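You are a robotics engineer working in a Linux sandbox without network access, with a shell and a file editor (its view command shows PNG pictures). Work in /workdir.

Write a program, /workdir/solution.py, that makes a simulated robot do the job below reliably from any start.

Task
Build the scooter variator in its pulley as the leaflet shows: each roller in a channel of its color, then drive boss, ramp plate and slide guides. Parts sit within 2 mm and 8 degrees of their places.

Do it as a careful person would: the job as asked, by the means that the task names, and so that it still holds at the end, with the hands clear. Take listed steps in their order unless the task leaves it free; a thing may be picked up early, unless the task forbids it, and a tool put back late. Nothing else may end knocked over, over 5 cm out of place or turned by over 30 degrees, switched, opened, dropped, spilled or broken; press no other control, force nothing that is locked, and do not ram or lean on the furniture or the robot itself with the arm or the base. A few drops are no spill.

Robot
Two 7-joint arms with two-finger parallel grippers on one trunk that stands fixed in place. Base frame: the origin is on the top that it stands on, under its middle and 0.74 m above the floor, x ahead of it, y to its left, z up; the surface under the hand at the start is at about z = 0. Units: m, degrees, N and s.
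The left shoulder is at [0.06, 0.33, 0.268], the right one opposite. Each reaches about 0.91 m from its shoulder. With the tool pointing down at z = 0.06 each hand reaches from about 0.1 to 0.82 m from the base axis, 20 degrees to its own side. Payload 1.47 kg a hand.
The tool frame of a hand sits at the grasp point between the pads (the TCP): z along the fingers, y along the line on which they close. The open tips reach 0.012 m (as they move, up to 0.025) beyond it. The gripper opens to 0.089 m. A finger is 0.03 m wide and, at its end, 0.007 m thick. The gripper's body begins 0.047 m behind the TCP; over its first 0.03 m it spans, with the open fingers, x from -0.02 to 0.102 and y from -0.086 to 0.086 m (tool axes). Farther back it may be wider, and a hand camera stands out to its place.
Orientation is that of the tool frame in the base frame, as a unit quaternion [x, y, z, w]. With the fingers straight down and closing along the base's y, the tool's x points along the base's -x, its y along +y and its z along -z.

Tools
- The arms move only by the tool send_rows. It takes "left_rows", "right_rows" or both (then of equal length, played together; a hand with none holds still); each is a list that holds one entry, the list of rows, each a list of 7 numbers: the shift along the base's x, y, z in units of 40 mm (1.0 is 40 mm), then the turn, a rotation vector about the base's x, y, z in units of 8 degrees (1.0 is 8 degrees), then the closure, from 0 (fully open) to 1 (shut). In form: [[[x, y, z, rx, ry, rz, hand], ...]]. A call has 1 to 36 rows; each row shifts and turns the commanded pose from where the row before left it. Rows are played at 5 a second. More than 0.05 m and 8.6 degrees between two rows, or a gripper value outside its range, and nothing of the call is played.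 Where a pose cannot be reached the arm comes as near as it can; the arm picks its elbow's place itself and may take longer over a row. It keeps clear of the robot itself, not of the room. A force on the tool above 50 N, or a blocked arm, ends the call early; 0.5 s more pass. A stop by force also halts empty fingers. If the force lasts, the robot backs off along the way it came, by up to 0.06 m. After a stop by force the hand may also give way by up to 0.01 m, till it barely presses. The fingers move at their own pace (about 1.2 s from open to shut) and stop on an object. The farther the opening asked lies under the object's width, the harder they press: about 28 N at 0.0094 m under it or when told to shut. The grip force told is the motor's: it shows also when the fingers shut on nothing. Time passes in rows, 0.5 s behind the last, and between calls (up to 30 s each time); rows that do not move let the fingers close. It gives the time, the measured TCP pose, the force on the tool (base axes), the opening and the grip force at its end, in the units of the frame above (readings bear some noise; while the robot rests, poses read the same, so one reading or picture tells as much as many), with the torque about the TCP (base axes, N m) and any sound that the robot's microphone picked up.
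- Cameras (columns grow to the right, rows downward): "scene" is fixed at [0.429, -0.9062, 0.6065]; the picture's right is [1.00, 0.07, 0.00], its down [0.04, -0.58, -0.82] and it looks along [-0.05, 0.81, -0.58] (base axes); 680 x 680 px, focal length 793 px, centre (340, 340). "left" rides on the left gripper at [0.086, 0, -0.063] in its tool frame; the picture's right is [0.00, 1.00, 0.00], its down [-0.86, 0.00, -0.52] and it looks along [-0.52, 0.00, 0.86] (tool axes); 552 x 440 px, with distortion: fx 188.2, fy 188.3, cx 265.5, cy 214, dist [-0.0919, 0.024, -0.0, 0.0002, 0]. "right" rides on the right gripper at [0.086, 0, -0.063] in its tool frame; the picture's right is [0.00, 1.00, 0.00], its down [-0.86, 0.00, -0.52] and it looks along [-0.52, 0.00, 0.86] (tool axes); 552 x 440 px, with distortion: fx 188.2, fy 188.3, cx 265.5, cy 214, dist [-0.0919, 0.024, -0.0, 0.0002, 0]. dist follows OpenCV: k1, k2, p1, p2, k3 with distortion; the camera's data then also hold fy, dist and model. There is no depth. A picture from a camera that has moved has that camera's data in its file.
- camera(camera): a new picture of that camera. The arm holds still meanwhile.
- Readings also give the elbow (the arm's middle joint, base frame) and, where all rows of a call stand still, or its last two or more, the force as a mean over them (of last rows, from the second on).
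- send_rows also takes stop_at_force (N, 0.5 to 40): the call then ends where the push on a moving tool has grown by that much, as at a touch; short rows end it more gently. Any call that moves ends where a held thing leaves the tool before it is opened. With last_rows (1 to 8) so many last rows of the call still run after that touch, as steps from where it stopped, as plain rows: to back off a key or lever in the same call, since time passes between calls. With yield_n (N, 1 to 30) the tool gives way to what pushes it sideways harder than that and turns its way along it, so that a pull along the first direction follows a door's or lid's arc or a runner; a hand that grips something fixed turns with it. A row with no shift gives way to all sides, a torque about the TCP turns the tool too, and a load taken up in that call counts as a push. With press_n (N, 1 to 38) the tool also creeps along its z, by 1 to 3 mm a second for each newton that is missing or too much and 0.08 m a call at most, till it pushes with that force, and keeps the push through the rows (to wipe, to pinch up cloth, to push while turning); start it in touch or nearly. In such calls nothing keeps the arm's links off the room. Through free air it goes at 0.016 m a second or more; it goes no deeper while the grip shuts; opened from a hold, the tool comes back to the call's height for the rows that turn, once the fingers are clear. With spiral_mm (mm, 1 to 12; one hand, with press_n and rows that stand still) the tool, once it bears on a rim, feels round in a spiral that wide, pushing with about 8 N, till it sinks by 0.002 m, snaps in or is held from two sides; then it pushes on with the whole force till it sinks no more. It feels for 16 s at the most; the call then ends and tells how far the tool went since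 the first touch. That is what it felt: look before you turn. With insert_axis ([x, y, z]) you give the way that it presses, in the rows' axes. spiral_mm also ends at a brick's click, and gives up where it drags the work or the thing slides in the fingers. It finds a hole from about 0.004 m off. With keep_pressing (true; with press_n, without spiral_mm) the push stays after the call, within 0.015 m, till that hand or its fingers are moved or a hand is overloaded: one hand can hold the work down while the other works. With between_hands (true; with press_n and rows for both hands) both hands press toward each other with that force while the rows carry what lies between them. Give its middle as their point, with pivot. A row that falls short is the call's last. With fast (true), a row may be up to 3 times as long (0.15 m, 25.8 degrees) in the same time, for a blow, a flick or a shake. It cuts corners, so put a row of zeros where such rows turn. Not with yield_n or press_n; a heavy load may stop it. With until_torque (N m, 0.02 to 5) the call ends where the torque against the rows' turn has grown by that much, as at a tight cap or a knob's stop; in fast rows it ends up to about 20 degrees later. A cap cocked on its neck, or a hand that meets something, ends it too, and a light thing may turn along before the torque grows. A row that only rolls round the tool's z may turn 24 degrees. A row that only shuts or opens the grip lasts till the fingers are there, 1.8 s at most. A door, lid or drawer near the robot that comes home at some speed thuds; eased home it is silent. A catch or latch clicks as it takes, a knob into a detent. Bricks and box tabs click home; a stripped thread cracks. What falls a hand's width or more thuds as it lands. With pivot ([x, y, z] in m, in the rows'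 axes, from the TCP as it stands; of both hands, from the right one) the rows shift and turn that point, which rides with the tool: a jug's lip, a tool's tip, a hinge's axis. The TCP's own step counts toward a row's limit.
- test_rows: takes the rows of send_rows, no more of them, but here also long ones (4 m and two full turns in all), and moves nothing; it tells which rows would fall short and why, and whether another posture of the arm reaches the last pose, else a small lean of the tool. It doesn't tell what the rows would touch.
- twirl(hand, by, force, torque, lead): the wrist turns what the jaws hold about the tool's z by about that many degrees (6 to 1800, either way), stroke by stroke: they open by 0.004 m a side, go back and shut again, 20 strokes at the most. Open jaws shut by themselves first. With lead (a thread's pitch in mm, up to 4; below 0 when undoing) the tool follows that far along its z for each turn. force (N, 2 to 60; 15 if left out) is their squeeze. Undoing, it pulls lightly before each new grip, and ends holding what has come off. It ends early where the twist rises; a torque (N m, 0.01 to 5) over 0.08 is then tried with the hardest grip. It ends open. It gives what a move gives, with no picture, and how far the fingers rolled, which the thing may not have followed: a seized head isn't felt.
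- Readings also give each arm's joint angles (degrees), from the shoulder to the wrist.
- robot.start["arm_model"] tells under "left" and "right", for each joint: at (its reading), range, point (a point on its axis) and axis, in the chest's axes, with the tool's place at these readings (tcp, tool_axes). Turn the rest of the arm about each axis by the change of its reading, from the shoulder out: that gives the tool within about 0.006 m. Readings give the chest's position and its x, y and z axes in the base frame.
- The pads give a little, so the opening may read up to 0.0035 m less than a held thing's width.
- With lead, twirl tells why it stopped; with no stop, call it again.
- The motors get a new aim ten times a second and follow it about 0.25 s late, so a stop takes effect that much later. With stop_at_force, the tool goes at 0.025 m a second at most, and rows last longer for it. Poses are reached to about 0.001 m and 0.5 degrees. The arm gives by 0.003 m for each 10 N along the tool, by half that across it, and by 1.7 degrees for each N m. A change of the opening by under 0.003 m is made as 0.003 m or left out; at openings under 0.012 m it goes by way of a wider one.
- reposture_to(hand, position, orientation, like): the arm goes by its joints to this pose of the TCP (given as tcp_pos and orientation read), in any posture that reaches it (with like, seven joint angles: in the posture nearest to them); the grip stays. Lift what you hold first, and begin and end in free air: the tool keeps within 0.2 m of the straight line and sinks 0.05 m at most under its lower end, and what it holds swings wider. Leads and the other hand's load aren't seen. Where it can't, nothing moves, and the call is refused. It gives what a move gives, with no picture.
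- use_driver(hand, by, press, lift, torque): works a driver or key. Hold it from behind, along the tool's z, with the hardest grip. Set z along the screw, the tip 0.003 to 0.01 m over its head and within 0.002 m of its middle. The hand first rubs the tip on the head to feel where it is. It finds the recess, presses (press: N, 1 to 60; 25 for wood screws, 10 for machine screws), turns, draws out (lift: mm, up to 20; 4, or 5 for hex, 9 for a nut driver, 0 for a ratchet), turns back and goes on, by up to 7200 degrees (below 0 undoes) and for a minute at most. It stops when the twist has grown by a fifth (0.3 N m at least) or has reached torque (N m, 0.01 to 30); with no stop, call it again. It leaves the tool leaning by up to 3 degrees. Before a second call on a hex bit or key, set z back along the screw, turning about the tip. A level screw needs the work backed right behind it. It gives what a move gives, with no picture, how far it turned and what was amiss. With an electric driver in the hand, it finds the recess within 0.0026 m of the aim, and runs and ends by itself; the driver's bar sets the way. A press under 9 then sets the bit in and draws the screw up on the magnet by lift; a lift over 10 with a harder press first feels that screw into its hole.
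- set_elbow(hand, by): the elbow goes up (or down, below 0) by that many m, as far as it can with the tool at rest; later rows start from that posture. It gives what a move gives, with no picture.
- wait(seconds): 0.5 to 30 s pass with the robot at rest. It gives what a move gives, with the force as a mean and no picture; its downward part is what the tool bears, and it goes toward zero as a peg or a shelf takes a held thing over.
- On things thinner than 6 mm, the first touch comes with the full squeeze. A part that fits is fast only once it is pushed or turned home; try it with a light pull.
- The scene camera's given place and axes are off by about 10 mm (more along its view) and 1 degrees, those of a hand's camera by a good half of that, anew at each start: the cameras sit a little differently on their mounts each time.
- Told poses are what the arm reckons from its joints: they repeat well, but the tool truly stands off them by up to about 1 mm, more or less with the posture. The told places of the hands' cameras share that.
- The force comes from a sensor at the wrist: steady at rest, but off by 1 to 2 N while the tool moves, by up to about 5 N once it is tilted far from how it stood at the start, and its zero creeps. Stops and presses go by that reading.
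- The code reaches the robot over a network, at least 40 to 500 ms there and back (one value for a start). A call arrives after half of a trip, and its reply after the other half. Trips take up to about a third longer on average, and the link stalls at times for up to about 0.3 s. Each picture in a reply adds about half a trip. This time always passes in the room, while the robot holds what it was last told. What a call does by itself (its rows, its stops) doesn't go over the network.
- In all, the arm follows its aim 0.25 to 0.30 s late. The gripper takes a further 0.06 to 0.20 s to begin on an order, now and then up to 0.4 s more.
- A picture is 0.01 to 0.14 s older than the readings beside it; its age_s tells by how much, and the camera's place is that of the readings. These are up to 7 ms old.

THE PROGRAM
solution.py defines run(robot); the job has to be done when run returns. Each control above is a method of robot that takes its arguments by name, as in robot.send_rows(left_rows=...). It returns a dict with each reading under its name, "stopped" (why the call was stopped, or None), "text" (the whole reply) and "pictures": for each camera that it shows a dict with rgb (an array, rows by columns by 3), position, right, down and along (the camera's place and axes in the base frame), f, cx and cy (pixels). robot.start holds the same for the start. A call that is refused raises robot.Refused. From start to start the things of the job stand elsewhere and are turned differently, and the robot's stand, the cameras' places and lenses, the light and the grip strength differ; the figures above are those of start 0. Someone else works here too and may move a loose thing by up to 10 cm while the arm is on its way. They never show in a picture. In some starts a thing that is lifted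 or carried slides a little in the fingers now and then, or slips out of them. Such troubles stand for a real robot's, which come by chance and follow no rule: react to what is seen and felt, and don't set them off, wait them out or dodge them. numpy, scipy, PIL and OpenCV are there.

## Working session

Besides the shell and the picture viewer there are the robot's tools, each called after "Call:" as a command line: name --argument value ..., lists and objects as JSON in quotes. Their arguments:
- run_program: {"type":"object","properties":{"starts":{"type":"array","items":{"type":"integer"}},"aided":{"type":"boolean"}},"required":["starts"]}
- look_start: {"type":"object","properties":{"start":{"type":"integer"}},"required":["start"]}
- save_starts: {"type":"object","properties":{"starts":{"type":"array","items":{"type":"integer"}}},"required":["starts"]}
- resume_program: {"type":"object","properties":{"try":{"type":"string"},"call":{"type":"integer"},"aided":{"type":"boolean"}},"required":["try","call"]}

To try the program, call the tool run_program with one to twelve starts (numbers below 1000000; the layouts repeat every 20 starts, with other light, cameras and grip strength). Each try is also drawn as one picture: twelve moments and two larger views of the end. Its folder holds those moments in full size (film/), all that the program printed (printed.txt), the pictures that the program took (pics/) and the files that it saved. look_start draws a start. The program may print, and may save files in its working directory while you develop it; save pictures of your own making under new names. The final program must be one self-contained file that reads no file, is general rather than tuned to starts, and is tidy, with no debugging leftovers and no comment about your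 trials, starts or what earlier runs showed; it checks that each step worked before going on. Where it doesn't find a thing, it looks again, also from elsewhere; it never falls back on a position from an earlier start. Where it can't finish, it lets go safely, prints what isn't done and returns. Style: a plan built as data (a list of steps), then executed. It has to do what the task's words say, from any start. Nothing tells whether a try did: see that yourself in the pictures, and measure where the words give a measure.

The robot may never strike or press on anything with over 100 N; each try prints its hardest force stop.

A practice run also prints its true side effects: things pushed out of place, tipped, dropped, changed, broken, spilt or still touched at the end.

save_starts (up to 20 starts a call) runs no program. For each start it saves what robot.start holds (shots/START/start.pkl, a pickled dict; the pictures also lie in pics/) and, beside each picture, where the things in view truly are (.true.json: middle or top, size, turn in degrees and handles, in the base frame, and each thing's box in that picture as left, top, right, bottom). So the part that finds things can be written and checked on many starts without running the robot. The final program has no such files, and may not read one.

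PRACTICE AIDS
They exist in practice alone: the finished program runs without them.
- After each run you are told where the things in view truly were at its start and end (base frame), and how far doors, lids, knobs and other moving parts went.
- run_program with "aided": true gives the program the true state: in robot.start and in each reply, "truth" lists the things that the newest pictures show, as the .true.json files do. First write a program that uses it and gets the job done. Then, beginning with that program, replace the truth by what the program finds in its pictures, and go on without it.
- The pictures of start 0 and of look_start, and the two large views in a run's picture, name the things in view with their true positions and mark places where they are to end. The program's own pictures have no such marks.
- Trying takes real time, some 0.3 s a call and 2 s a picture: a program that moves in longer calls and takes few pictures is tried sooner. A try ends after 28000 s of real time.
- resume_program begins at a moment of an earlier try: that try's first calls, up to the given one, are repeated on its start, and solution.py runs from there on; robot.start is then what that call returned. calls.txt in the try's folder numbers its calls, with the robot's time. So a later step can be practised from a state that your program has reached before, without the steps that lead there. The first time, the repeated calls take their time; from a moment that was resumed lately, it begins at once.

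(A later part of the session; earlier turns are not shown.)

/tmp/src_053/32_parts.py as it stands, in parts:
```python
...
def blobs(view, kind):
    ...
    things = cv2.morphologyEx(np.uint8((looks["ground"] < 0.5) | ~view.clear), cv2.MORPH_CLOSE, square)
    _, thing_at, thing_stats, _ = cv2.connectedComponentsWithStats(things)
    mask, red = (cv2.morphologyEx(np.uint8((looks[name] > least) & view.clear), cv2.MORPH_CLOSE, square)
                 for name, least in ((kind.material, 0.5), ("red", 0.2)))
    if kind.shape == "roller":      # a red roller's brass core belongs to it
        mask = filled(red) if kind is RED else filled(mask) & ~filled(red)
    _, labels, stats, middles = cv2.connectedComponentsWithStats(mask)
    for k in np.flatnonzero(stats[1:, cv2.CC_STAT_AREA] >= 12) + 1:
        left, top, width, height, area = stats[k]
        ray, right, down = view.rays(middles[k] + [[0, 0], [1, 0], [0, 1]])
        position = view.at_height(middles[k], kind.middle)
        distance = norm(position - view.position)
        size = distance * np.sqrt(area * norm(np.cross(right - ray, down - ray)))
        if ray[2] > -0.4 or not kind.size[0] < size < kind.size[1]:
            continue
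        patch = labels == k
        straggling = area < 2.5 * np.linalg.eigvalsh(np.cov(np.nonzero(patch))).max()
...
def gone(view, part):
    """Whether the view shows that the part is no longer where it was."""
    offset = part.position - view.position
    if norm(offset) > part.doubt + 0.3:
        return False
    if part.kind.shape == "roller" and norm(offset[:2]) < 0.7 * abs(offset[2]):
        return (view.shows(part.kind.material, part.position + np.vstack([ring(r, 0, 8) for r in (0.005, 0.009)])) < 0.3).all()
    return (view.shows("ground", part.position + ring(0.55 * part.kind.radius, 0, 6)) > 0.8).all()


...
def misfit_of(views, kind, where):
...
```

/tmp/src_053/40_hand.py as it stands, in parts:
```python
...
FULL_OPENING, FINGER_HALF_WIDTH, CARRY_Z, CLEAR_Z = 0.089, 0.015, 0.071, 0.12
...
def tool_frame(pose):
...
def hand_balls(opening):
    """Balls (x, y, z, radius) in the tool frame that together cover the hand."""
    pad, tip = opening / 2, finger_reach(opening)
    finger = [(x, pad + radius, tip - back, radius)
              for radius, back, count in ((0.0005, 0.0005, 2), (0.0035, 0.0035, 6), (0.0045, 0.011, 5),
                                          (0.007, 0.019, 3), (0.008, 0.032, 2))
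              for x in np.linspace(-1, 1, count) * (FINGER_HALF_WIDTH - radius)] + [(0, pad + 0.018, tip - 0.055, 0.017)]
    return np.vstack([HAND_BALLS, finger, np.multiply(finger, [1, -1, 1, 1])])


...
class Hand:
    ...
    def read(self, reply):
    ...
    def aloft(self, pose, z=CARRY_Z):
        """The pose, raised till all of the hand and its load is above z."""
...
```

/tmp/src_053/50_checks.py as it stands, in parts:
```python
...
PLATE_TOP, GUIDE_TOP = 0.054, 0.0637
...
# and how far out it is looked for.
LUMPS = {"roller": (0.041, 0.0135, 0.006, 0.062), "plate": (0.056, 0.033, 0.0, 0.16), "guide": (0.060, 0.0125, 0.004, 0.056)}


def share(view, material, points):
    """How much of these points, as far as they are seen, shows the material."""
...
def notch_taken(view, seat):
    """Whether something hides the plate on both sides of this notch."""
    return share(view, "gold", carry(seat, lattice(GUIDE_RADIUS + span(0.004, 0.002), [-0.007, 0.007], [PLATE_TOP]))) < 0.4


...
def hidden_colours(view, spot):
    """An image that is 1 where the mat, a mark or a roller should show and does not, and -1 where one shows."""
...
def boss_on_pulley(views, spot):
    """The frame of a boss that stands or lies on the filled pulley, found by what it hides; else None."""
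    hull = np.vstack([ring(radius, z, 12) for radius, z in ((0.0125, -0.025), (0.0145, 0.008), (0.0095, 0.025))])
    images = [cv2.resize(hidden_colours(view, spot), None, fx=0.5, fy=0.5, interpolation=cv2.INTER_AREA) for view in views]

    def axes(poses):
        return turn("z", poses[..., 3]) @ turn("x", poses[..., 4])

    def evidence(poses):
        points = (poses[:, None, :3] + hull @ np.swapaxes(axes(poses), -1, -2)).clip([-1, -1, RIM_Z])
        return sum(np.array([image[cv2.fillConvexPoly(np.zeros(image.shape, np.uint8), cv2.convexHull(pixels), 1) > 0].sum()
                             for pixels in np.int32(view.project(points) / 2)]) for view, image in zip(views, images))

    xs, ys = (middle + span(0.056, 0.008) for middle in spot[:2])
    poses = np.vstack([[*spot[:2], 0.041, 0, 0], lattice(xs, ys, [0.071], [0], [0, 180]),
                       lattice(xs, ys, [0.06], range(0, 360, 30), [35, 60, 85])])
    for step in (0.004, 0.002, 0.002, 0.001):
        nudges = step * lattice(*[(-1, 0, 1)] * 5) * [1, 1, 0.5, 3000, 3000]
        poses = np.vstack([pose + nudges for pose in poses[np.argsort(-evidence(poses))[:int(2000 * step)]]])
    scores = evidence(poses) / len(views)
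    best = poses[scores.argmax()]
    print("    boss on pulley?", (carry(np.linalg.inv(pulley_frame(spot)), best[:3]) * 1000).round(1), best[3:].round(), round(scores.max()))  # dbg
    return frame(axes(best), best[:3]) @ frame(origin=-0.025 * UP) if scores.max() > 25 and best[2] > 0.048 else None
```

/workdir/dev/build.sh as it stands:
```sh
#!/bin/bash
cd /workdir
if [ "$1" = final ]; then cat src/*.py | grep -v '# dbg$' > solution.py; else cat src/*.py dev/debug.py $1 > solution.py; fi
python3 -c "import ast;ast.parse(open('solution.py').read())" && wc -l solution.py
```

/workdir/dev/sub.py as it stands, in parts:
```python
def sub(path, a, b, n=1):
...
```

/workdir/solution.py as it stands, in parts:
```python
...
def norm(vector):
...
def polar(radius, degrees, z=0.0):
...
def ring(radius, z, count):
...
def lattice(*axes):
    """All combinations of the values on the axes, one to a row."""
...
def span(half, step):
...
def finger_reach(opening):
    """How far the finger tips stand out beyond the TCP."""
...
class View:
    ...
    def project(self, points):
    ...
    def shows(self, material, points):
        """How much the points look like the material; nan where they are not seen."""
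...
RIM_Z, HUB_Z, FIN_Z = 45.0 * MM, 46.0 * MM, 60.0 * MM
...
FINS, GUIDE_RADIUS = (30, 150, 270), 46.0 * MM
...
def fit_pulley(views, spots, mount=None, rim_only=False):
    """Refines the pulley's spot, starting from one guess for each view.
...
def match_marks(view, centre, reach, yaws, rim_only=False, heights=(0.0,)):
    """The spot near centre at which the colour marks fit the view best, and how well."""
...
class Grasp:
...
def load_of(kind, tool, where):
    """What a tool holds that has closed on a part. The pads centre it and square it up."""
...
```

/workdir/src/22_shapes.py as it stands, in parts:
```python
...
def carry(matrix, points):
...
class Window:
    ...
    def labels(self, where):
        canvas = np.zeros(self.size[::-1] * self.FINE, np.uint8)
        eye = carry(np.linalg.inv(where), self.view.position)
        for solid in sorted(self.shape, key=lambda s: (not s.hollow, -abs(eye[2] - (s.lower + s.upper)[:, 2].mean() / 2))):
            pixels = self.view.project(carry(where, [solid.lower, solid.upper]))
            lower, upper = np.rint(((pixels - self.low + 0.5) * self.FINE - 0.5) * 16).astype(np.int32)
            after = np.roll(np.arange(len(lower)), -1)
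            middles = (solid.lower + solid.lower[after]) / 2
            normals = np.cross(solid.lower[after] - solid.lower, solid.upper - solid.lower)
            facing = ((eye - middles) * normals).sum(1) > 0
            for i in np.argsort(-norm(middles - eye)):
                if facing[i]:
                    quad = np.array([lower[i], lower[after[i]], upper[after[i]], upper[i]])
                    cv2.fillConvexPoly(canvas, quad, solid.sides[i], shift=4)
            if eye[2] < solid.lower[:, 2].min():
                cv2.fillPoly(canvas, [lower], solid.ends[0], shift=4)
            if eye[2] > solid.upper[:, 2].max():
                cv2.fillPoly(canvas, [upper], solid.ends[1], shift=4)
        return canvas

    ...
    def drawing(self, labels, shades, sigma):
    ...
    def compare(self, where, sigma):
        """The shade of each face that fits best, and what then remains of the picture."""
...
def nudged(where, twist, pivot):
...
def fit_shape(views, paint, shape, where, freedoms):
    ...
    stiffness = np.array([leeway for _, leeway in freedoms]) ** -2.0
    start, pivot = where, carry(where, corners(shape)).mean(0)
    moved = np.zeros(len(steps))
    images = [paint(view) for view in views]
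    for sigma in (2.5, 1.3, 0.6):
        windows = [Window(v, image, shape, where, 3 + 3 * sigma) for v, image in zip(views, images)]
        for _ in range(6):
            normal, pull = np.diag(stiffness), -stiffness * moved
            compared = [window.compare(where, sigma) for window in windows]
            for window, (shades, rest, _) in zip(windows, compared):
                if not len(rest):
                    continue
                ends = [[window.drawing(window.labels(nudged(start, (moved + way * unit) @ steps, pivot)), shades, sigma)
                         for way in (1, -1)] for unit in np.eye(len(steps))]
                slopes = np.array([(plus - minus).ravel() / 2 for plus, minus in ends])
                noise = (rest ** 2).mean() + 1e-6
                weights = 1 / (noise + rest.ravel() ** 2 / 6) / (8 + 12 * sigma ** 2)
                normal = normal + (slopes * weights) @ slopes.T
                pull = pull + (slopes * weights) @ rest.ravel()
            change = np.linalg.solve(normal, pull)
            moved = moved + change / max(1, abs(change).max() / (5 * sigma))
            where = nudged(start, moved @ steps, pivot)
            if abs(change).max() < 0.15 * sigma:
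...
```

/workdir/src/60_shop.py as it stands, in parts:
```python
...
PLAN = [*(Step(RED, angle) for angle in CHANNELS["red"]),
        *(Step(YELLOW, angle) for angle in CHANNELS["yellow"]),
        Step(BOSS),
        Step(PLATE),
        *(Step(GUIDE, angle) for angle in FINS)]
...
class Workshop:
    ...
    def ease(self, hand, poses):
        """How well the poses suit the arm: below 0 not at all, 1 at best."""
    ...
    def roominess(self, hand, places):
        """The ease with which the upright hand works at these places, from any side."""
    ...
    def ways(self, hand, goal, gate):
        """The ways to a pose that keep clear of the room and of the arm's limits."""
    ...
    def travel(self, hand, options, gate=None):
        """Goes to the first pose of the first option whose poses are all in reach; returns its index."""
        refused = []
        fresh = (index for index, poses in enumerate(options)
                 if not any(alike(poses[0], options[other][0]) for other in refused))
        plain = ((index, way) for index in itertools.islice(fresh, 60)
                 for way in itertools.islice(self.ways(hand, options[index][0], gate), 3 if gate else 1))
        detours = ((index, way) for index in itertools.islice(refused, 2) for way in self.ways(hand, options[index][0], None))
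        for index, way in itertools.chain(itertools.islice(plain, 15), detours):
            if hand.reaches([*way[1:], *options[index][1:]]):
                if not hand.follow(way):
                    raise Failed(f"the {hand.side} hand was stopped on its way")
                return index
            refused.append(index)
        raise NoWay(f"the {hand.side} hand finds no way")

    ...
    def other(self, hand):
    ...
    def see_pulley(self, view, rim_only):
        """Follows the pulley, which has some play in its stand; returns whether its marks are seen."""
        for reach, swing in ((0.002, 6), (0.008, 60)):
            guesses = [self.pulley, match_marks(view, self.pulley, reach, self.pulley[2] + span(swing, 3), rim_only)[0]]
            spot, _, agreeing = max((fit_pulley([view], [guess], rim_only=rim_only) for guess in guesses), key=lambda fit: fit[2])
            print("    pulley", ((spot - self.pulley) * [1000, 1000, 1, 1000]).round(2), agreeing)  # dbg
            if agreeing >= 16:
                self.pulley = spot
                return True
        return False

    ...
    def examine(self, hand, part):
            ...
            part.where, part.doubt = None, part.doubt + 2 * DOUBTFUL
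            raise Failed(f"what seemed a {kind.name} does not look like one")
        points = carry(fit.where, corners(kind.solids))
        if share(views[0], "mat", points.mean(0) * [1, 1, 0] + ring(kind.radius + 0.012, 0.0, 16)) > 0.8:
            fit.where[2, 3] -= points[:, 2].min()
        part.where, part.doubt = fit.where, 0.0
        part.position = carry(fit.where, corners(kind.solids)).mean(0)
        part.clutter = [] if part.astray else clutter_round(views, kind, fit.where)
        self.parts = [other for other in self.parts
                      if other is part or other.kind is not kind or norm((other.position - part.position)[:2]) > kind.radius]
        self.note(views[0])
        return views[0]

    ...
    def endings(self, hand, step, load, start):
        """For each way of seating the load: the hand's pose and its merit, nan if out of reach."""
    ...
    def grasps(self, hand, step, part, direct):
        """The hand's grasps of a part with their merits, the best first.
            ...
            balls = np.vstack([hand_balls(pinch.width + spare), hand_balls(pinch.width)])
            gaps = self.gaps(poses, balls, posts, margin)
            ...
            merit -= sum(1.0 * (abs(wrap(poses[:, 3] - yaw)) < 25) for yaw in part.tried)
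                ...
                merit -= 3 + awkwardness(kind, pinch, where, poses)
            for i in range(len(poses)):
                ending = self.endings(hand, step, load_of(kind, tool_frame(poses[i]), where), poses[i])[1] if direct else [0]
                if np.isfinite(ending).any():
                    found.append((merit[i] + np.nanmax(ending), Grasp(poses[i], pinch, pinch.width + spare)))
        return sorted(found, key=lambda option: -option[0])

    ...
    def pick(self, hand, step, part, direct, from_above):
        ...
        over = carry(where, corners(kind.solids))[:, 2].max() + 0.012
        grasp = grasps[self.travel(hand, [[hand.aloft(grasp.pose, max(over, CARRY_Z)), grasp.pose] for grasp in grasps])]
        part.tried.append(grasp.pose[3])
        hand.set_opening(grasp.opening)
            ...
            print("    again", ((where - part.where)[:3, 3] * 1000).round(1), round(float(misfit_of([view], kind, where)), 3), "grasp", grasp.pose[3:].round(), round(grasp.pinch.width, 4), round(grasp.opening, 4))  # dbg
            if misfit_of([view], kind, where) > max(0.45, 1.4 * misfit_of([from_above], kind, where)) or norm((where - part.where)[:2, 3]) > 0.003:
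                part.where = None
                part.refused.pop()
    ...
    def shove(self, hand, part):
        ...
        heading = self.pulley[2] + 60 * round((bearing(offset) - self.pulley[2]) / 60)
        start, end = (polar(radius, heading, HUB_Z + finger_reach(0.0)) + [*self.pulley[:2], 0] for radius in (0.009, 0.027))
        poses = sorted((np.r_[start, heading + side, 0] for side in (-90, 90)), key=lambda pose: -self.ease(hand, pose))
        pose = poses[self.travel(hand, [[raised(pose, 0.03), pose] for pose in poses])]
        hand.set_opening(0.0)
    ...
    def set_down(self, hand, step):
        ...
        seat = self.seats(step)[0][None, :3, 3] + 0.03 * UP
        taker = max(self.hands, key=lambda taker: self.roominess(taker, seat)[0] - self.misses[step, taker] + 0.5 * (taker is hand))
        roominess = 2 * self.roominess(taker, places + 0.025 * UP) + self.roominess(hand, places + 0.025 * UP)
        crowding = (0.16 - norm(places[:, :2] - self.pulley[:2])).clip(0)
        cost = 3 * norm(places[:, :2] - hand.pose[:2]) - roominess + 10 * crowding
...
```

```bash
cd /workdir; python3 - <<'P'
exec(open('/workdir/dev/sub.py').read())
sub('22_shapes.py','''        for solid in sorted(self.shape, key=lambda s: (not s.hollow, -abs(eye[2] - (s.lower + s.upper)[:, 2].mean() / 2))):
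''','''
        def drawing_order(solid):
            return not solid.hollow, -abs(eye[2] - (solid.lower + solid.upper)[:, 2].mean() / 2)

        for solid in sorted(self.shape, key=drawing_order):
''')
sub('22_shapes.py','''                ends = [[window.drawing(window.labels(nudged(start, (moved + way * unit) @ steps, pivot)), shades, sigma)
                         for way in (1, -1)] for unit in np.eye(len(steps))]
''','''                ends = [[window.drawing(window.labels(trial), shades, sigma) for trial in pair] for pair in trials]
''')
sub('22_shapes.py','''            compared = [window.compare(where, sigma) for window in windows]
''','''            compared = [window.compare(where, sigma) for window in windows]
            trials = [[nudged(start, (moved + way * unit) @ steps, pivot) for way in (1, -1)]
                      for unit in np.eye(len(steps))]
''')
sub('32_parts.py','''        return (view.shows(part.kind.material, part.position + np.vstack([ring(r, 0, 8) for r in (0.005, 0.009)])) < 0.3).all()
''','''        points = part.position + np.vstack([ring(radius, 0, 8) for radius in (0.005, 0.009)])
        return (view.shows(part.kind.material, points) < 0.3).all()
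''')
sub('32_parts.py','left, top, width, height, area = stats[k]','left, top, width, _, area = stats[k]')
sub('40_hand.py','''(FINGER_HALF_WIDTH - radius)] + [(0, pad + 0.018, tip - 0.055, 0.017)]
''','''(FINGER_HALF_WIDTH - radius)]
    finger.append((0, pad + 0.018, tip - 0.055, 0.017))
''')
sub('50_checks.py','''LUMPS = {"roller": (0.041, 0.0135, 0.006, 0.062), "plate": (0.056, 0.033, 0.0, 0.16), "guide": (0.060, 0.0125, 0.004, 0.056)}''','''LUMPS = {"roller": (0.041, 0.0135, 0.006, 0.062), "plate": (0.056, 0.033, 0.0, 0.16),
         "guide": (0.060, 0.0125, 0.004, 0.056)}''')
sub('50_checks.py','''    return share(view, "gold", carry(seat, lattice(GUIDE_RADIUS + span(0.004, 0.002), [-0.007, 0.007], [PLATE_TOP]))) < 0.4
''','''    beside = lattice(GUIDE_RADIUS + span(0.004, 0.002), [-0.007, 0.007], [PLATE_TOP])
    return share(view, "gold", carry(seat, beside)) < 0.4
''')
sub('50_checks.py','''    images = [cv2.resize(hidden_colours(view, spot), None, fx=0.5, fy=0.5, interpolation=cv2.INTER_AREA) for view in views]
''','''    images = [cv2.resize(hidden_colours(view, spot), None, fx=0.5, fy=0.5, interpolation=cv2.INTER_AREA)
              for view in views]
''')
sub('50_checks.py','''    def evidence(poses):
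''','''    def within(image, pixels):
        return image[cv2.fillConvexPoly(np.zeros(image.shape, np.uint8), cv2.convexHull(pixels), 1) > 0].sum()

    def evidence(poses):
''')
sub('50_checks.py','''        return sum(np.array([image[cv2.fillConvexPoly(np.zeros(image.shape, np.uint8), cv2.convexHull(pixels), 1) > 0].sum()
                             for pixels in np.int32(view.project(points) / 2)]) for view, image in zip(views, images))
''','''        return sum(np.array([within(image, pixels) for pixels in np.int32(view.project(points) / 2)])
                   for view, image in zip(views, images))
''')
sub('60_shop.py','''        detours = ((index, way) for index in itertools.islice(refused, 2) for way in self.ways(hand, options[index][0], None))
''','''        detours = ((index, way) for index in itertools.islice(refused, 2)
                   for way in self.ways(hand, options[index][0], None))
''')
sub('60_shop.py','''            guesses = [self.pulley, match_marks(view, self.pulley, reach, self.pulley[2] + span(swing, 3), rim_only)[0]]
            spot, _, agreeing = max((fit_pulley([view], [guess], rim_only=rim_only) for guess in guesses), key=lambda fit: fit[2])
''','''            matched, _ = match_marks(view, self.pulley, reach, self.pulley[2] + span(swing, 3), rim_only)
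            fits = [fit_pulley([view], [guess], rim_only=rim_only) for guess in (self.pulley, matched)]
            spot, _, agreeing = max(fits, key=lambda fit: fit[2])
''')
sub('60_shop.py','''        self.parts = [other for other in self.parts
                      if other is part or other.kind is not kind or norm((other.position - part.position)[:2]) > kind.radius]
''','''        self.parts = [other for other in self.parts if other is part or other.kind is not kind
                      or norm((other.position - part.position)[:2]) > kind.radius]
''')
sub('60_shop.py','''            for i in range(len(poses)):
                ending = self.endings(hand, step, load_of(kind, tool_frame(poses[i]), where), poses[i])[1] if direct else [0]
                if np.isfinite(ending).any():
                    found.append((merit[i] + np.nanmax(ending), Grasp(poses[i], pinch, pinch.width + spare)))
''','''            for pose, value in zip(poses, merit):
                ending = self.endings(hand, step, load_of(kind, tool_frame(pose), where), pose)[1] if direct else [0]
                if np.isfinite(ending).any():
                    found.append((value + np.nanmax(ending), Grasp(pose, pinch, pinch.width + spare)))
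''')
sub('60_shop.py','''        grasp = grasps[self.travel(hand, [[hand.aloft(grasp.pose, max(over, CARRY_Z)), grasp.pose] for grasp in grasps])]
''','''        options = [[hand.aloft(grasp.pose, max(over, CARRY_Z)), grasp.pose] for grasp in grasps]
        grasp = grasps[self.travel(hand, options)]
''')
sub('60_shop.py','''            if misfit_of([view], kind, where) > max(0.45, 1.4 * misfit_of([from_above], kind, where)) or norm((where - part.where)[:2, 3]) > 0.003:
''','''            now, before = (misfit_of([one], kind, where) for one in (view, from_above))
            if now > max(0.45, 1.4 * before) or norm((where - part.where)[:2, 3]) > 0.003:
''')
sub('60_shop.py','''        start, end = (polar(radius, heading, HUB_Z + finger_reach(0.0)) + [*self.pulley[:2], 0] for radius in (0.009, 0.027))
        poses = sorted((np.r_[start, heading + side, 0] for side in (-90, 90)), key=lambda pose: -self.ease(hand, pose))
''','''        start, end = polar([0.009, 0.027], heading, HUB_Z + finger_reach(0.0)) + [*self.pulley[:2], 0]
        poses = sorted((np.r_[start, heading + side, 0] for side in (-90, 90)), key=lambda pose: -self.ease(hand, pose))
''')
sub('60_shop.py','''        taker = max(self.hands, key=lambda taker: self.roominess(taker, seat)[0] - self.misses[step, taker] + 0.5 * (taker is hand))
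''','''        taker = max(self.hands, key=lambda taker: self.roominess(taker, seat)[0] - self.misses[step, taker]
                    + 0.5 * (taker is hand))
''')
P
dev/build.sh final; awk 'length>120{print FILENAME": "FNR": "length": "$0}' solution.py; grep -n -B3 '^# -----' solution.py | head -60; grep -n 'print' solution.py
cat > /tmp/x.py <<'P'
_lr = Workshop.look_round
def _wrong(s):
    _lr(s); s.pulley[1] += 0.13 * (1 if s.pulley[1] < 0 else -1)
Workshop.look_round = _wrong
PLAN[:] = PLAN[:1]
P
dev/build.sh /tmp/x.py
```

```text
2009 solution.py
33-    """A part has left the fingers."""
34-
35-
36:# ---------------------------------------------------------------- geometry
--
85-    return points @ np.swapaxes(turn("z", spots[..., 2]), -1, -2) + (spots * [1, 1, 0])[..., None, :]
86-
87-
88:# ---------------------------------------------------------------- pictures
--
227-    return spots[scores.argmax()], scores.max()
228-
229-
230:# ---------------------------------------------------------------- the parts' shapes
--
404-    return Fit(where, misfit / (sum((all_ ** 2).sum() for _, _, all_ in compared) + 1e-6))
405-
406-
407:# ---------------------------------------------------------------- the pulley
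--
591-    return max(found, key=lambda option: option[1])
592-
593-
594:# ---------------------------------------------------------------- the room
--
678-        return min(self.leaflet_gap(sight).min(), post_gap(sight, ROBOT_POSTS).min(), self.wall_gap(point) - 0.1) > 0
679-
680-
681:# ---------------------------------------------------------------- finding the parts
--
861-    return [(x, y, 0.002, 0.012) for x, y, _ in cells[taken & beside]]
862-
863-
864:# ---------------------------------------------------------------- moving a hand
--
1080-                yield np.vstack([way, goal])
1081-
1082-
1083:# ---------------------------------------------------------------- holding a part
--
1207-    return (tilt_of(kind, where[:3, 2] @ tool_axes(poses) @ ups) / 15 + 130 * fall).min(1)
1208-
1209-
1210:# ---------------------------------------------------------------- the seats
--
1227-}
1228-
1229-
1230:# ---------------------------------------------------------------- checking the work
--
1346-    return frame(axes(best), best[:3]) @ frame(origin=-0.025 * UP) if scores.max() > 25 and best[2] > 0.048 else None
1347-
1348-
1349:# ---------------------------------------------------------------- the work
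1995:            print(f"{step}: {trouble}")
2005:        print("Giving up:", trouble)
2009:    print("Not done: " + ", ".join(missing) if missing else "The variator is built.")
2131 solution.py
```

Call:
run_program --starts '[49]' --aided true

```text
start 49: the program ran to its end; ended at 170 s after 98 calls; force stops 0; side effects: none; picture: runs/054_start49/film.png
truly, at the start (base frame, m): red roller middle [0.429, 0.445, 0.02], turned -126.0 degrees; yellow roller middle [0.398, 0.403, 0.02], turned -126.0 degrees; red roller middle [0.368, 0.361, 0.02], turned -126.0 degrees; yellow roller middle [0.472, 0.413, 0.02], turned -126.0 degrees; red roller middle [0.442, 0.371, 0.02], turned -126.0 degrees; yellow roller middle [0.411, 0.329, 0.02], turned -126.0 degrees; drive boss middle [0.56, 0.19, 0.025], turned -136.0 degrees; ramp plate middle [0.202, 0.057, 0.01], turned 17.0 degrees; slide guide middle [0.474, 0.138, 0.008], turned 32.0 degrees; slide guide middle [0.321, -0.002, 0.008], turned -58.0 degrees; roller rest middle [0.42, 0.386, 0.007], turned -126.0 degrees; variator pulley middle [0.357, 0.209, 0.035], turned -135.0 degrees; leaflet middle [0.636, 0.021, 0.133], turned -146.0 degrees
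truly, at the end (base frame, m): red roller middle [0.429, 0.445, 0.02], turned -126.0 degrees; yellow roller middle [0.398, 0.403, 0.02], turned -126.0 degrees; red roller middle [0.349, 0.237, 0.036], turned -74.0 degrees; yellow roller middle [0.472, 0.413, 0.02], turned -126.0 degrees; red roller middle [0.442, 0.371, 0.02], turned -126.0 degrees; yellow roller middle [0.411, 0.329, 0.02], turned -126.0 degrees; drive boss middle [0.56, 0.19, 0.025], turned -136.0 degrees; ramp plate middle [0.202, 0.057, 0.01], turned 17.0 degrees; slide guide middle [0.474, 0.138, 0.008], turned 32.0 degrees; slide guide middle [0.065, 0.119, 0.008], turned 97.0 degrees; slide guide middle [0.321, -0.002, 0.008], turned -58.0 degrees; variator pulley middle [0.357, 0.209, 0.035], turned -134.0 degrees; roller rest middle [0.42, 0.386, 0.007], turned -126.0 degrees; leaflet middle [0.636, 0.021, 0.133], turned -146.0 degrees
The variator is built.
```

```bash
cd /workdir; grep -v '\[pic' runs/054_start49/trace.txt | cut -c1-160 | head -20; dev/build.sh final; cp solution.py /tmp/final_a.py
```

```text
  first look [   0.638    0.02  -147.   ] 2.34 [0.364 0.204 0.   ] 3.32
red roller at 0 degrees
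    [state at call 4, cpu 2]
red roller at 0 degrees: the pulley's marks are not seen
red roller at 0 degrees
    [state at call 28, cpu 7]
  calibrated right [  0.3566   0.2088 105.1751   0.    ] [ 0.0016 -0.0031 -0.0104  0.1417 -0.2284 -0.5232] 114.4 5
    choices [(0.8, [0.37, 0.36], 'right', True), (0.7, [0.44, 0.37], 'left', True), (0.7, [0.43, 0.45], 'left', True)]
    hypotheses [(0, 0.033), (0, 0.032), (0, 0.032), (1, 0.2), (2, 0.228), (2, 0.27), (2, 0.272), (2, 0.228), (2, 0.227), (2, 0.269), (2, 0.269)]
    hovers [-0.8, -0.9, -0.9, 0.0, -2.8, -4.9, 5.0, -2.9, -2.8, -4.9, -4.9]
    tilted 0.5 0.032
    examined [367.8 361.3  19.1] 0.1 [367.4 361.2  19.1] 53.7 up [ 0. -1.  0.] 0.032
    choices [(3.2, [0.37, 0.36], 'right', True), (1.1, [0.37, 0.36], 'left', True), (-0.3, [0.37, 0.36], 'right', False)]
    again [0.1 0.1 1.8] 0.01 grasp [234.  12.] 0.015 0.029
    gripped 0.0149 [-0.1  0.4 -0.4] [0.4 0.3 0.3]
    pulley [ 0.5  -0.42 -0.02 -0.19] 64.0
    down [ 0.4 -0.2 -0.8  0.1 -0.1] [-0.2 -0.1  0.2]
    pulley [-0.75  0.71  1.38  0.21] 136.0
The variator is built.
[calls 98]
2009 solution.py
```

Call:
run_program --starts '[100,101,102,103,104,105,106,107,108,109]'

```text
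start 100: the program ran to its end; ended at 2069 s after 1176 calls; force stops 0; side effects: none; picture: runs/055_start100/film.png
truly, at the start (base frame, m): red roller middle [0.218, 0.021, 0.02], turned -48.0 degrees; yellow roller middle [0.253, -0.018, 0.02], turned -48.0 degrees; red roller middle [0.288, -0.056, 0.02], turned -48.0 degrees; yellow roller middle [0.258, 0.057, 0.02], turned -48.0 degrees; red roller middle [0.293, 0.019, 0.02], turned -48.0 degrees; yellow roller middle [0.328, -0.02, 0.02], turned -48.0 degrees; drive boss middle [0.48, -0.143, 0.025], turned 144.0 degrees; ramp plate middle [0.562, -0.293, 0.01], turned -159.0 degrees; slide guide middle [0.22, -0.14, 0.008], turned 153.0 degrees; slide guide middle [0.261, -0.301, 0.008], turned 139.0 degrees; slide guide middle [0.463, -0.434, 0.008], turned -175.0 degrees; leaflet middle [0.622, -0.009, 0.133], turned -44.0 degrees; roller rest middle [0.273, 0.0, 0.007], turned -48.0 degrees; variator pulley middle [0.357, -0.209, 0.035], turned -45.0 degrees
truly, at the end (base frame, m): red roller middle [0.378, -0.229, 0.036], turned -44.0 degrees; yellow roller middle [0.337, -0.188, 0.036], turned -44.0 degrees; red roller middle [0.365, -0.18, 0.036], turned -104.0 degrees; yellow roller middle [0.351, -0.236, 0.036], turned -103.0 degrees; red roller middle [0.33, -0.216, 0.036], turned -164.0 degrees; yellow roller middle [0.386, -0.2, 0.036], turned -163.0 degrees; drive boss middle [0.358, -0.208, 0.041], turned 129.0 degrees; ramp plate middle [0.562, -0.293, 0.01], turned -159.0 degrees; slide guide middle [0.22, -0.14, 0.008], turned 153.0 degrees; slide guide middle [0.261, -0.301, 0.008], turned 139.0 degrees; slide guide middle [0.463, -0.434, 0.008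], turned -175.0 degrees; variator pulley middle [0.358, -0.208, 0.035], turned -44.0 degrees; leaflet middle [0.622, -0.009, 0.133], turned -44.0 degrees
yellow roller at 60 degrees: the yellow roller is not where it was seen
yellow roller at 60 degrees: the yellow roller is not where it was seen
yellow roller at 60 degrees: the yellow roller is not where it was seen
yellow roller at 60 degrees: the yellow roller is not where it was seen
yellow roller at 60 degrees: the yellow roller is not where it was seen
yellow roller at 60 degrees: the yellow roller is not where it was seen
yellow roller at 60 degrees: the yellow roller is not where it was seen
yellow roller at 60 degrees: the yellow roller is not where it was seen
yellow roller at 60 degrees: the yellow roller is not where it was seen
yellow roller at 60 degrees: the yellow roller is not where it was seen
Giving up: the yellow roller at 60 degrees has failed 12 times
Not done: yellow roller at 60 degrees, ramp plate, slide guide at 30 degrees, slide guide at 150 degrees, slide guide at 270 degrees

start 101: the program ran to its end; ended at 729 s after 476 calls; force stops 0; side effects: none; picture: runs/055_start101/film.png
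truly, at the start (base frame, m): red roller middle [0.284, 0.388, 0.02], turned -81.0 degrees; yellow roller middle [0.292, 0.336, 0.02], turned -81.0 degrees; red roller middle [0.301, 0.285, 0.02], turned -81.0 degrees; yellow roller middle [0.337, 0.396, 0.02], turned -81.0 degrees; red roller middle [0.346, 0.345, 0.02], turned -81.0 degrees; yellow roller middle [0.354, 0.294, 0.02], turned -81.0 degrees; drive boss middle [0.194, 0.342, 0.025], turned 83.0 degrees; ramp plate middle [0.201, -0.089, 0.01], turned -13.0 degrees; slide guide middle [0.332, -0.052, 0.008], turned -63.0 degrees; slide guide middle [0.109, 0.11, 0.008], turned -12.0 degrees; slide guide middle [0.311, -0.246, 0.008], turned 101.0 degrees; roller rest middle [0.319, 0.34, 0.007], turned -81.0 degrees; leaflet middle [0.578, 0.161, 0.133], turned -101.0 degrees; variator pulley middle [0.255, 0.15, 0.035], turned -90.0 degrees
truly, at the end (base frame, m): drive boss middle [0.255, 0.151, 0.041], turned -44.0 degrees; ramp plate middle [0.255, 0.151, 0.055], turned 30.0 degrees; slide guide middle [0.278, 0.191, 0.056], turned 60.0 degrees; slide guide middle [0.278, 0.111, 0.056], turned -60.0 degrees; slide guide middle [0.209, 0.151, 0.056], turned 180.0 degrees; variator pulley middle [0.255, 0.151, 0.035], turned -90.0 degrees; roller rest middle [0.319, 0.34, 0.007], turned -81.0 degrees; leaflet middle [0.578, 0.161, 0.133], turned -101.0 degrees
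The variator is built.

start 102: the program ran to its end; ended at 728 s after 456 calls; force stops 0; side effects: none; picture: runs/055_start102/film.png
truly, at the start (base frame, m): red roller middle [0.21, 0.414, 0.02], turned -79.0 degrees; yellow roller middle [0.22, 0.363, 0.02], turned -79.0 degrees; red roller middle [0.23, 0.312, 0.02], turned -79.0 degrees; yellow roller middle [0.263, 0.424, 0.02], turned -79.0 degrees; red roller middle [0.273, 0.373, 0.02], turned -79.0 degrees; yellow roller middle [0.283, 0.322, 0.02], turned -79.0 degrees; drive boss middle [0.23, -0.156, 0.025], turned 84.0 degrees; ramp plate middle [0.312, -0.039, 0.01], turned 153.0 degrees; slide guide middle [0.179, 0.133, 0.008], turned 66.0 degrees; slide guide middle [0.199, 0.043, 0.008], turned -18.0 degrees; slide guide middle [0.278, -0.251, 0.008], turned 161.0 degrees; leaflet middle [0.596, 0.228, 0.133], turned -75.0 degrees; variator pulley middle [0.305, 0.15, 0.035], turned -90.0 degrees
truly, at the end (base frame, m): yellow roller middle [0.279, 0.136, 0.036], turned -152.0 degrees; drive boss middle [0.305, 0.151, 0.041], turned 111.0 degrees; ramp plate middle [0.304, 0.151, 0.055], turned 148.0 degrees; slide guide middle [0.259, 0.152, 0.056], turned 178.0 degrees; slide guide middle [0.328, 0.19, 0.056], turned 59.0 degrees; slide guide middle [0.326, 0.111, 0.056], turned -62.0 degrees; variator pulley middle [0.304, 0.15, 0.035], turned -92.0 degrees; leaflet middle [0.596, 0.228, 0.133], turned -75.0 degrees; roller rest middle [0.247, 0.367, 0.007], turned -79.0 degrees
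yellow roller at 60 degrees: the yellow roller is not where it was seen
The variator is built.

start 103: the program ran to its end; ended at 727 s after 494 calls; force stops 0; side effects: none; picture: runs/055_start103/film.png
truly, at the start (base frame, m): red roller middle [0.301, 0.407, 0.02], turned -124.0 degrees; yellow roller middle [0.272, 0.364, 0.02], turned -124.0 degrees; red roller middle [0.242, 0.321, 0.02], turned -124.0 degrees; yellow roller middle [0.346, 0.376, 0.02], turned -124.0 degrees; red roller middle [0.316, 0.333, 0.02], turned -124.0 degrees; yellow roller middle [0.287, 0.29, 0.02], turned -124.0 degrees; drive boss middle [0.137, 0.172, 0.025], turned -111.0 degrees; ramp plate middle [0.293, -0.032, 0.01], turned 76.0 degrees; slide guide middle [0.198, -0.203, 0.008], turned 44.0 degrees; slide guide middle [0.273, -0.13, 0.008], turned -86.0 degrees; slide guide middle [0.149, 0.089, 0.008], turned 92.0 degrees; leaflet middle [0.561, 0.18, 0.133], turned -108.0 degrees; variator pulley middle [0.255, 0.15, 0.035], turned -90.0 degrees; roller rest middle [0.294, 0.348, 0.007], turned -124.0 degrees
truly, at the end (base frame, m): drive boss middle [0.255, 0.15, 0.041], turned -138.0 degrees; ramp plate middle [0.255, 0.149, 0.055], turned 152.0 degrees; slide guide middle [0.28, 0.11, 0.056], turned -58.0 degrees; slide guide middle [0.276, 0.19, 0.056], turned 62.0 degrees; slide guide middle [0.209, 0.148, 0.056], turned -178.0 degrees; variator pulley middle [0.256, 0.149, 0.035], turned -88.0 degrees; roller rest middle [0.294, 0.348, 0.007], turned -124.0 degrees; leaflet middle [0.561, 0.18, 0.133], turned -108.0 degrees
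The variator is built.

start 104: the program ran to its end; ended at 879 s after 626 calls; force stops 0; side effects: none; picture: runs/055_start104/film.png
truly, at the start (base frame, m): red roller middle [0.196, 0.397, 0.02], turned -73.0 degrees; yellow roller middle [0.211, 0.348, 0.02], turned -73.0 degrees; red roller middle [0.227, 0.298, 0.02], turned -73.0 degrees; yellow roller middle [0.247, 0.413, 0.02], turned -73.0 degrees; red roller middle [0.263, 0.364, 0.02], turned -73.0 degrees; yellow roller middle [0.278, 0.314, 0.02], turned -73.0 degrees; drive boss middle [0.215, -0.177, 0.025], turned 13.0 degrees; ramp plate middle [0.128, -0.044, 0.01], turned 108.0 degrees; slide guide middle [0.422, 0.237, 0.008], turned -110.0 degrees; slide guide middle [0.152, 0.111, 0.008], turned -99.0 degrees; slide guide middle [0.233, -0.003, 0.008], turned 24.0 degrees; leaflet middle [0.584, 0.168, 0.133], turned -97.0 degrees; variator pulley middle [0.255, 0.15, 0.035], turned -90.0 degrees; roller rest middle [0.237, 0.355, 0.007], turned -73.0 degrees
truly, at the end (base frame, m): drive boss middle [0.256, 0.15, 0.041], turned 46.0 degrees; ramp plate middle [0.256, 0.15, 0.055], turned 152.0 degrees; slide guide middle [0.28, 0.11, 0.056], turned -58.0 degrees; slide guide middle [0.209, 0.148, 0.056], turned -178.0 degrees; slide guide middle [0.277, 0.19, 0.056], turned 62.0 degrees; variator pulley middle [0.255, 0.15, 0.035], turned -88.0 degrees; roller rest middle [0.237, 0.355, 0.007], turned -73.0 degrees; leaflet middle [0.584, 0.168, 0.133], turned -97.0 degrees
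yellow roller at 300 degrees: the yellow roller slipped out of the fingers
ramp plate: the ramp plate has moved
slide guide at 30 degrees: the slide guide slipped out of the fingers
The variator is built.

start 105: the program ran to its end; ended at 645 s after 442 calls; force stops 0; side effects: none; picture: runs/055_start105/film.png
truly, at the start (base frame, m): red roller middle [0.141, -0.056, 0.02], turned -41.0 degrees; yellow roller middle [0.18, -0.091, 0.02], turned -41.0 degrees; red roller middle [0.219, -0.125, 0.02], turned -41.0 degrees; yellow roller middle [0.177, -0.016, 0.02], turned -41.0 degrees; red roller middle [0.216, -0.05, 0.02], turned -41.0 degrees; yellow roller middle [0.254, -0.085, 0.02], turned -41.0 degrees; drive boss middle [0.275, -0.273, 0.025], turned 54.0 degrees; ramp plate middle [0.416, -0.412, 0.01], turned 43.0 degrees; slide guide middle [0.496, -0.246, 0.008], turned -96.0 degrees; slide guide middle [0.247, -0.173, 0.008], turned -42.0 degrees; slide guide middle [0.473, -0.198, 0.008], turned -79.0 degrees; leaflet middle [0.539, -0.024, 0.133], turned -38.0 degrees; variator pulley middle [0.357, -0.209, 0.035], turned -45.0 degrees; roller rest middle [0.198, -0.071, 0.007], turned -41.0 degrees
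truly, at the end (base frame, m): yellow roller middle [0.337, -0.188, 0.036], turned -45.0 degrees; red roller middle [0.33, -0.216, 0.036], turned -165.0 degrees; yellow roller middle [0.386, -0.2, 0.036], turned 15.0 degrees; drive boss middle [0.358, -0.208, 0.041], turned 66.0 degrees; ramp plate middle [0.358, -0.208, 0.055], turned 75.0 degrees; slide guide middle [0.403, -0.22, 0.056], turned -15.0 degrees; slide guide middle [0.325, -0.241, 0.056], turned -136.0 degrees; slide guide middle [0.346, -0.164, 0.056], turned 105.0 degrees; variator pulley middle [0.358, -0.208, 0.035], turned -45.0 degrees; leaflet middle [0.539, -0.024, 0.133], turned -38.0 degrees; roller rest middle [0.198, -0.071, 0.007], turned -41.0 degrees
The variator is built.

start 106: the program ran to its end; ended at 953 s after 538 calls; force stops 0; side effects: none; picture: runs/055_start106/film.png
truly, at the start (base frame, m): red roller middle [0.225, 0.348, 0.02], turned -87.0 degrees; yellow roller middle [0.227, 0.296, 0.02], turned -87.0 degrees; red roller middle [0.23, 0.244, 0.02], turned -87.0 degrees; yellow roller middle [0.279, 0.35, 0.02], turned -87.0 degrees; red roller middle [0.281, 0.299, 0.02], turned -87.0 degrees; yellow roller middle [0.284, 0.247, 0.02], turned -87.0 degrees; drive boss middle [0.091, 0.163, 0.025], turned 152.0 degrees; ramp plate middle [0.27, -0.165, 0.01], turned 91.0 degrees; slide guide middle [0.316, -0.046, 0.008], turned 146.0 degrees; slide guide middle [0.342, 0.102, 0.008], turned -87.0 degrees; slide guide middle [0.098, 0.028, 0.008], turned -52.0 degrees; leaflet middle [0.528, 0.024, 0.133], turned -81.0 degrees; variator pulley middle [0.205, 0.1, 0.035], turned -90.0 degrees; roller rest middle [0.254, 0.297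, 0.007], turned -87.0 degrees
truly, at the end (base frame, m): yellow roller middle [0.181, 0.083, 0.036], turned -146.0 degrees; drive boss middle [0.205, 0.1, 0.041], turned -174.0 degrees; ramp plate middle [0.205, 0.1, 0.055], turned 153.0 degrees; slide guide middle [0.225, 0.141, 0.056], turned 64.0 degrees; slide guide middle [0.159, 0.097, 0.056], turned -176.0 degrees; slide guide middle [0.23, 0.061, 0.056], turned -57.0 degrees; variator pulley middle [0.205, 0.1, 0.035], turned -86.0 degrees; roller rest middle [0.254, 0.297, 0.007], turned -87.0 degrees; leaflet middle [0.528, 0.024, 0.133], turned -81.0 degrees
The variator is built.

start 107: the program ran to its end; ended at 754 s after 512 calls; force stops 0; side effects: none; picture: runs/055_start107/film.png
truly, at the start (base frame, m): red roller middle [0.46, 0.454, 0.02], turned -103.0 degrees; yellow roller middle [0.448, 0.403, 0.02], turned -103.0 degrees; red roller middle [0.436, 0.353, 0.02], turned -103.0 degrees; yellow roller middle [0.512, 0.441, 0.02], turned -103.0 degrees; red roller middle [0.5, 0.391, 0.02], turned -103.0 degrees; yellow roller middle [0.488, 0.34, 0.02], turned -103.0 degrees; drive boss middle [0.115, -0.122, 0.025], turned -38.0 degrees; ramp plate middle [0.29, 0.049, 0.01], turned 109.0 degrees; slide guide middle [0.169, -0.053, 0.008], turned 8.0 degrees; slide guide middle [0.165, 0.142, 0.008], turned 131.0 degrees; slide guide middle [0.164, 0.19, 0.008], turned -104.0 degrees; leaflet middle [0.491, -0.054, 0.133], turned -133.0 degrees; variator pulley middle [0.357, 0.209, 0.035], turned -135.0 degrees; roller rest middle [0.474, 0.396, 0.007], turned -103.0 degrees
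truly, at the end (base frame, m): drive boss middle [0.358, 0.208, 0.041], turned 9.0 degrees; ramp plate middle [0.358, 0.208, 0.055], turned 109.0 degrees; slide guide middle [0.322, 0.238, 0.056], turned 139.0 degrees; slide guide middle [0.349, 0.163, 0.056], turned -101.0 degrees; slide guide middle [0.401, 0.223, 0.056], turned 20.0 degrees; variator pulley middle [0.357, 0.208, 0.035], turned -131.0 degrees; roller rest middle [0.474, 0.396, 0.007], turned -103.0 degrees; leaflet middle [0.491, -0.054, 0.133], turned -133.0 degrees
The variator is built.

start 108: the program ran to its end; ended at 874 s after 504 calls; force stops 0; side effects: none; picture: runs/055_start108/film.png
truly, at the start (base frame, m): red roller middle [0.432, 0.569, 0.02], turned -114.0 degrees; yellow roller middle [0.411, 0.521, 0.02], turned -114.0 degrees; red roller middle [0.39, 0.474, 0.02], turned -114.0 degrees; yellow roller middle [0.481, 0.547, 0.02], turned -114.0 degrees; red roller middle [0.461, 0.5, 0.02], turned -114.0 degrees; yellow roller middle [0.44, 0.452, 0.02], turned -114.0 degrees; ramp plate middle [0.212, 0.133, 0.01], turned -27.0 degrees; slide guide middle [0.11, 0.064, 0.008], turned 84.0 degrees; slide guide middle [0.171, 0.388, 0.008], turned 73.0 degrees; slide guide middle [0.392, 0.13, 0.008], turned -49.0 degrees; leaflet middle [0.509, 0.013, 0.133], turned -135.0 degrees; roller rest middle [0.436, 0.51, 0.007], turned -114.0 degrees; variator pulley middle [0.357, 0.279, 0.035], turned -135.0 degrees
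truly, at the end (base frame, m): drive boss middle [0.357, 0.28, 0.041], turned -172.0 degrees; ramp plate middle [0.357, 0.28, 0.055], turned -13.0 degrees; slide guide middle [0.346, 0.236, 0.056], turned -103.0 degrees; slide guide middle [0.401, 0.293, 0.056], turned 16.0 degrees; slide guide middle [0.323, 0.311, 0.056], turned 137.0 degrees; variator pulley middle [0.357, 0.28, 0.035], turned -133.0 degrees; roller rest middle [0.436, 0.51, 0.007], turned -114.0 degrees; leaflet middle [0.509, 0.013, 0.133], turned -135.0 degrees; belt cleaner can middle [0.255, -0.396, 0.095], turned -121.0 degrees
The variator is built.

start 109: the program ran to its end; ended at 708 s after 494 calls; force stops 0; side effects: none; picture: runs/055_start109/film.png
truly, at the start (base frame, m): red roller middle [0.429, 0.445, 0.02], turned -126.0 degrees; yellow roller middle [0.398, 0.403, 0.02], turned -126.0 degrees; red roller middle [0.368, 0.361, 0.02], turned -126.0 degrees; yellow roller middle [0.472, 0.413, 0.02], turned -126.0 degrees; red roller middle [0.442, 0.371, 0.02], turned -126.0 degrees; yellow roller middle [0.411, 0.329, 0.02], turned -126.0 degrees; drive boss middle [0.56, 0.19, 0.025], turned -136.0 degrees; ramp plate middle [0.202, 0.057, 0.01], turned 17.0 degrees; slide guide middle [0.474, 0.138, 0.008], turned 32.0 degrees; slide guide middle [0.065, 0.119, 0.008], turned 97.0 degrees; slide guide middle [0.321, -0.002, 0.008], turned -58.0 degrees; leaflet middle [0.636, 0.021, 0.133], turned -146.0 degrees; variator pulley middle [0.357, 0.209, 0.035], turned -135.0 degrees; roller rest middle [0.42, 0.386, 0.007], turned -126.0 degrees
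truly, at the end (base frame, m): drive boss middle [0.358, 0.209, 0.041], turned -158.0 degrees; ramp plate middle [0.358, 0.209, 0.055], turned 97.0 degrees; slide guide middle [0.34, 0.166, 0.056], turned -112.0 degrees; slide guide middle [0.403, 0.215, 0.056], turned 8.0 degrees; slide guide middle [0.33, 0.245, 0.056], turned 128.0 degrees; variator pulley middle [0.358, 0.208, 0.035], turned -142.0 degrees; roller rest middle [0.42, 0.386, 0.007], turned -126.0 degrees; leaflet middle [0.636, 0.021, 0.133], turned -146.0 degrees
The variator is built.
```

```bash
cd /workdir; ls runs/055_start100 | head; ls runs/055_start100/pics | wc -l; ls runs/055_start100/pics | head -8; dev/build.sh; cat dev/vw.py
```

```text
calls.txt
film
film.png
pics
printed.txt
solution.py
370
000_left.json
000_left.png
000_right.json
000_right.png
000_scene.json
000_scene.png
002_left.json
002_left.png
2126 solution.py
import pickle,sys,cv2,numpy as np
def load(run,name='log.pkl'):
    import glob
    run=str(run); r,_,s=run.partition('.')
    return pickle.load(open(glob.glob(f'/workdir/runs/{int(r):03d}_start{s or "*"}/{name}')[0],'rb'))
def mont(ims,n,path='/tmp/a.png'):
    ims=list(ims)
    while len(ims)%n: ims.append(np.zeros_like(ims[0]))
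    cv2.imwrite(path,np.vstack([np.hstack(ims[i:i+n]) for i in range(0,len(ims),n)])[:,:,::-1])
def crop(im,cx,cy,h,z,gamma=1):
    c=cv2.getRectSubPix(im,(2*h,2*h),(cx,cy))
    c=cv2.resize(c,None,fx=z,fy=z,interpolation=cv2.INTER_CUBIC)
    return (255*(c/255.)**gamma).astype(np.uint8)
```

Call:
run_program --starts '[100,102]' --aided true

```text
start 100: the program ran to its end; ended at 3484 s after 2026 calls; force stops 0; side effects: none; picture: runs/056_start100/film.png
truly, at the start (base frame, m): red roller middle [0.218, 0.021, 0.02], turned -48.0 degrees; yellow roller middle [0.253, -0.018, 0.02], turned -48.0 degrees; red roller middle [0.288, -0.056, 0.02], turned -48.0 degrees; yellow roller middle [0.258, 0.057, 0.02], turned -48.0 degrees; red roller middle [0.293, 0.019, 0.02], turned -48.0 degrees; yellow roller middle [0.328, -0.02, 0.02], turned -48.0 degrees; drive boss middle [0.48, -0.143, 0.025], turned 144.0 degrees; ramp plate middle [0.562, -0.293, 0.01], turned -159.0 degrees; slide guide middle [0.22, -0.14, 0.008], turned 153.0 degrees; slide guide middle [0.261, -0.301, 0.008], turned 139.0 degrees; slide guide middle [0.463, -0.434, 0.008], turned -175.0 degrees; leaflet middle [0.622, -0.009, 0.133], turned -44.0 degrees; roller rest middle [0.273, 0.0, 0.007], turned -48.0 degrees; variator pulley middle [0.357, -0.209, 0.035], turned -45.0 degrees
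truly, at the end (base frame, m): drive boss middle [0.357, -0.209, 0.041], turned 128.0 degrees; ramp plate middle [0.357, -0.209, 0.055], turned 73.0 degrees; slide guide middle [0.346, -0.163, 0.056], turned 104.0 degrees; slide guide middle [0.324, -0.24, 0.056], turned -137.0 degrees; slide guide middle [0.4, -0.222, 0.056], turned -17.0 degrees; variator pulley middle [0.357, -0.208, 0.035], turned -47.0 degrees; roller rest middle [0.273, 0.0, 0.007], turned -48.0 degrees; leaflet middle [0.622, -0.009, 0.133], turned -44.0 degrees
The variator is built.

start 102: the program ran to its end; ended at 765 s after 479 calls; force stops 0; side effects: none; picture: runs/056_start102/film.png
truly, at the start (base frame, m): red roller middle [0.21, 0.414, 0.02], turned -79.0 degrees; yellow roller middle [0.22, 0.363, 0.02], turned -79.0 degrees; red roller middle [0.23, 0.312, 0.02], turned -79.0 degrees; yellow roller middle [0.263, 0.424, 0.02], turned -79.0 degrees; red roller middle [0.273, 0.373, 0.02], turned -79.0 degrees; yellow roller middle [0.283, 0.322, 0.02], turned -79.0 degrees; drive boss middle [0.23, -0.156, 0.025], turned 84.0 degrees; ramp plate middle [0.312, -0.039, 0.01], turned 153.0 degrees; slide guide middle [0.179, 0.133, 0.008], turned 66.0 degrees; slide guide middle [0.199, 0.043, 0.008], turned -18.0 degrees; slide guide middle [0.278, -0.251, 0.008], turned 161.0 degrees; leaflet middle [0.596, 0.228, 0.133], turned -75.0 degrees; variator pulley middle [0.305, 0.15, 0.035], turned -90.0 degrees
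truly, at the end (base frame, m): yellow roller middle [0.279, 0.137, 0.036], turned -152.0 degrees; drive boss middle [0.305, 0.151, 0.041], turned 112.0 degrees; ramp plate middle [0.305, 0.151, 0.055], turned 149.0 degrees; slide guide middle [0.259, 0.152, 0.056], turned 179.0 degrees; slide guide middle [0.329, 0.19, 0.056], turned 58.0 degrees; slide guide middle [0.327, 0.11, 0.056], turned -61.0 degrees; variator pulley middle [0.305, 0.15, 0.035], turned -91.0 degrees; leaflet middle [0.596, 0.228, 0.133], turned -75.0 degrees; roller rest middle [0.248, 0.366, 0.007], turned -78.0 degrees
The variator is built.
```

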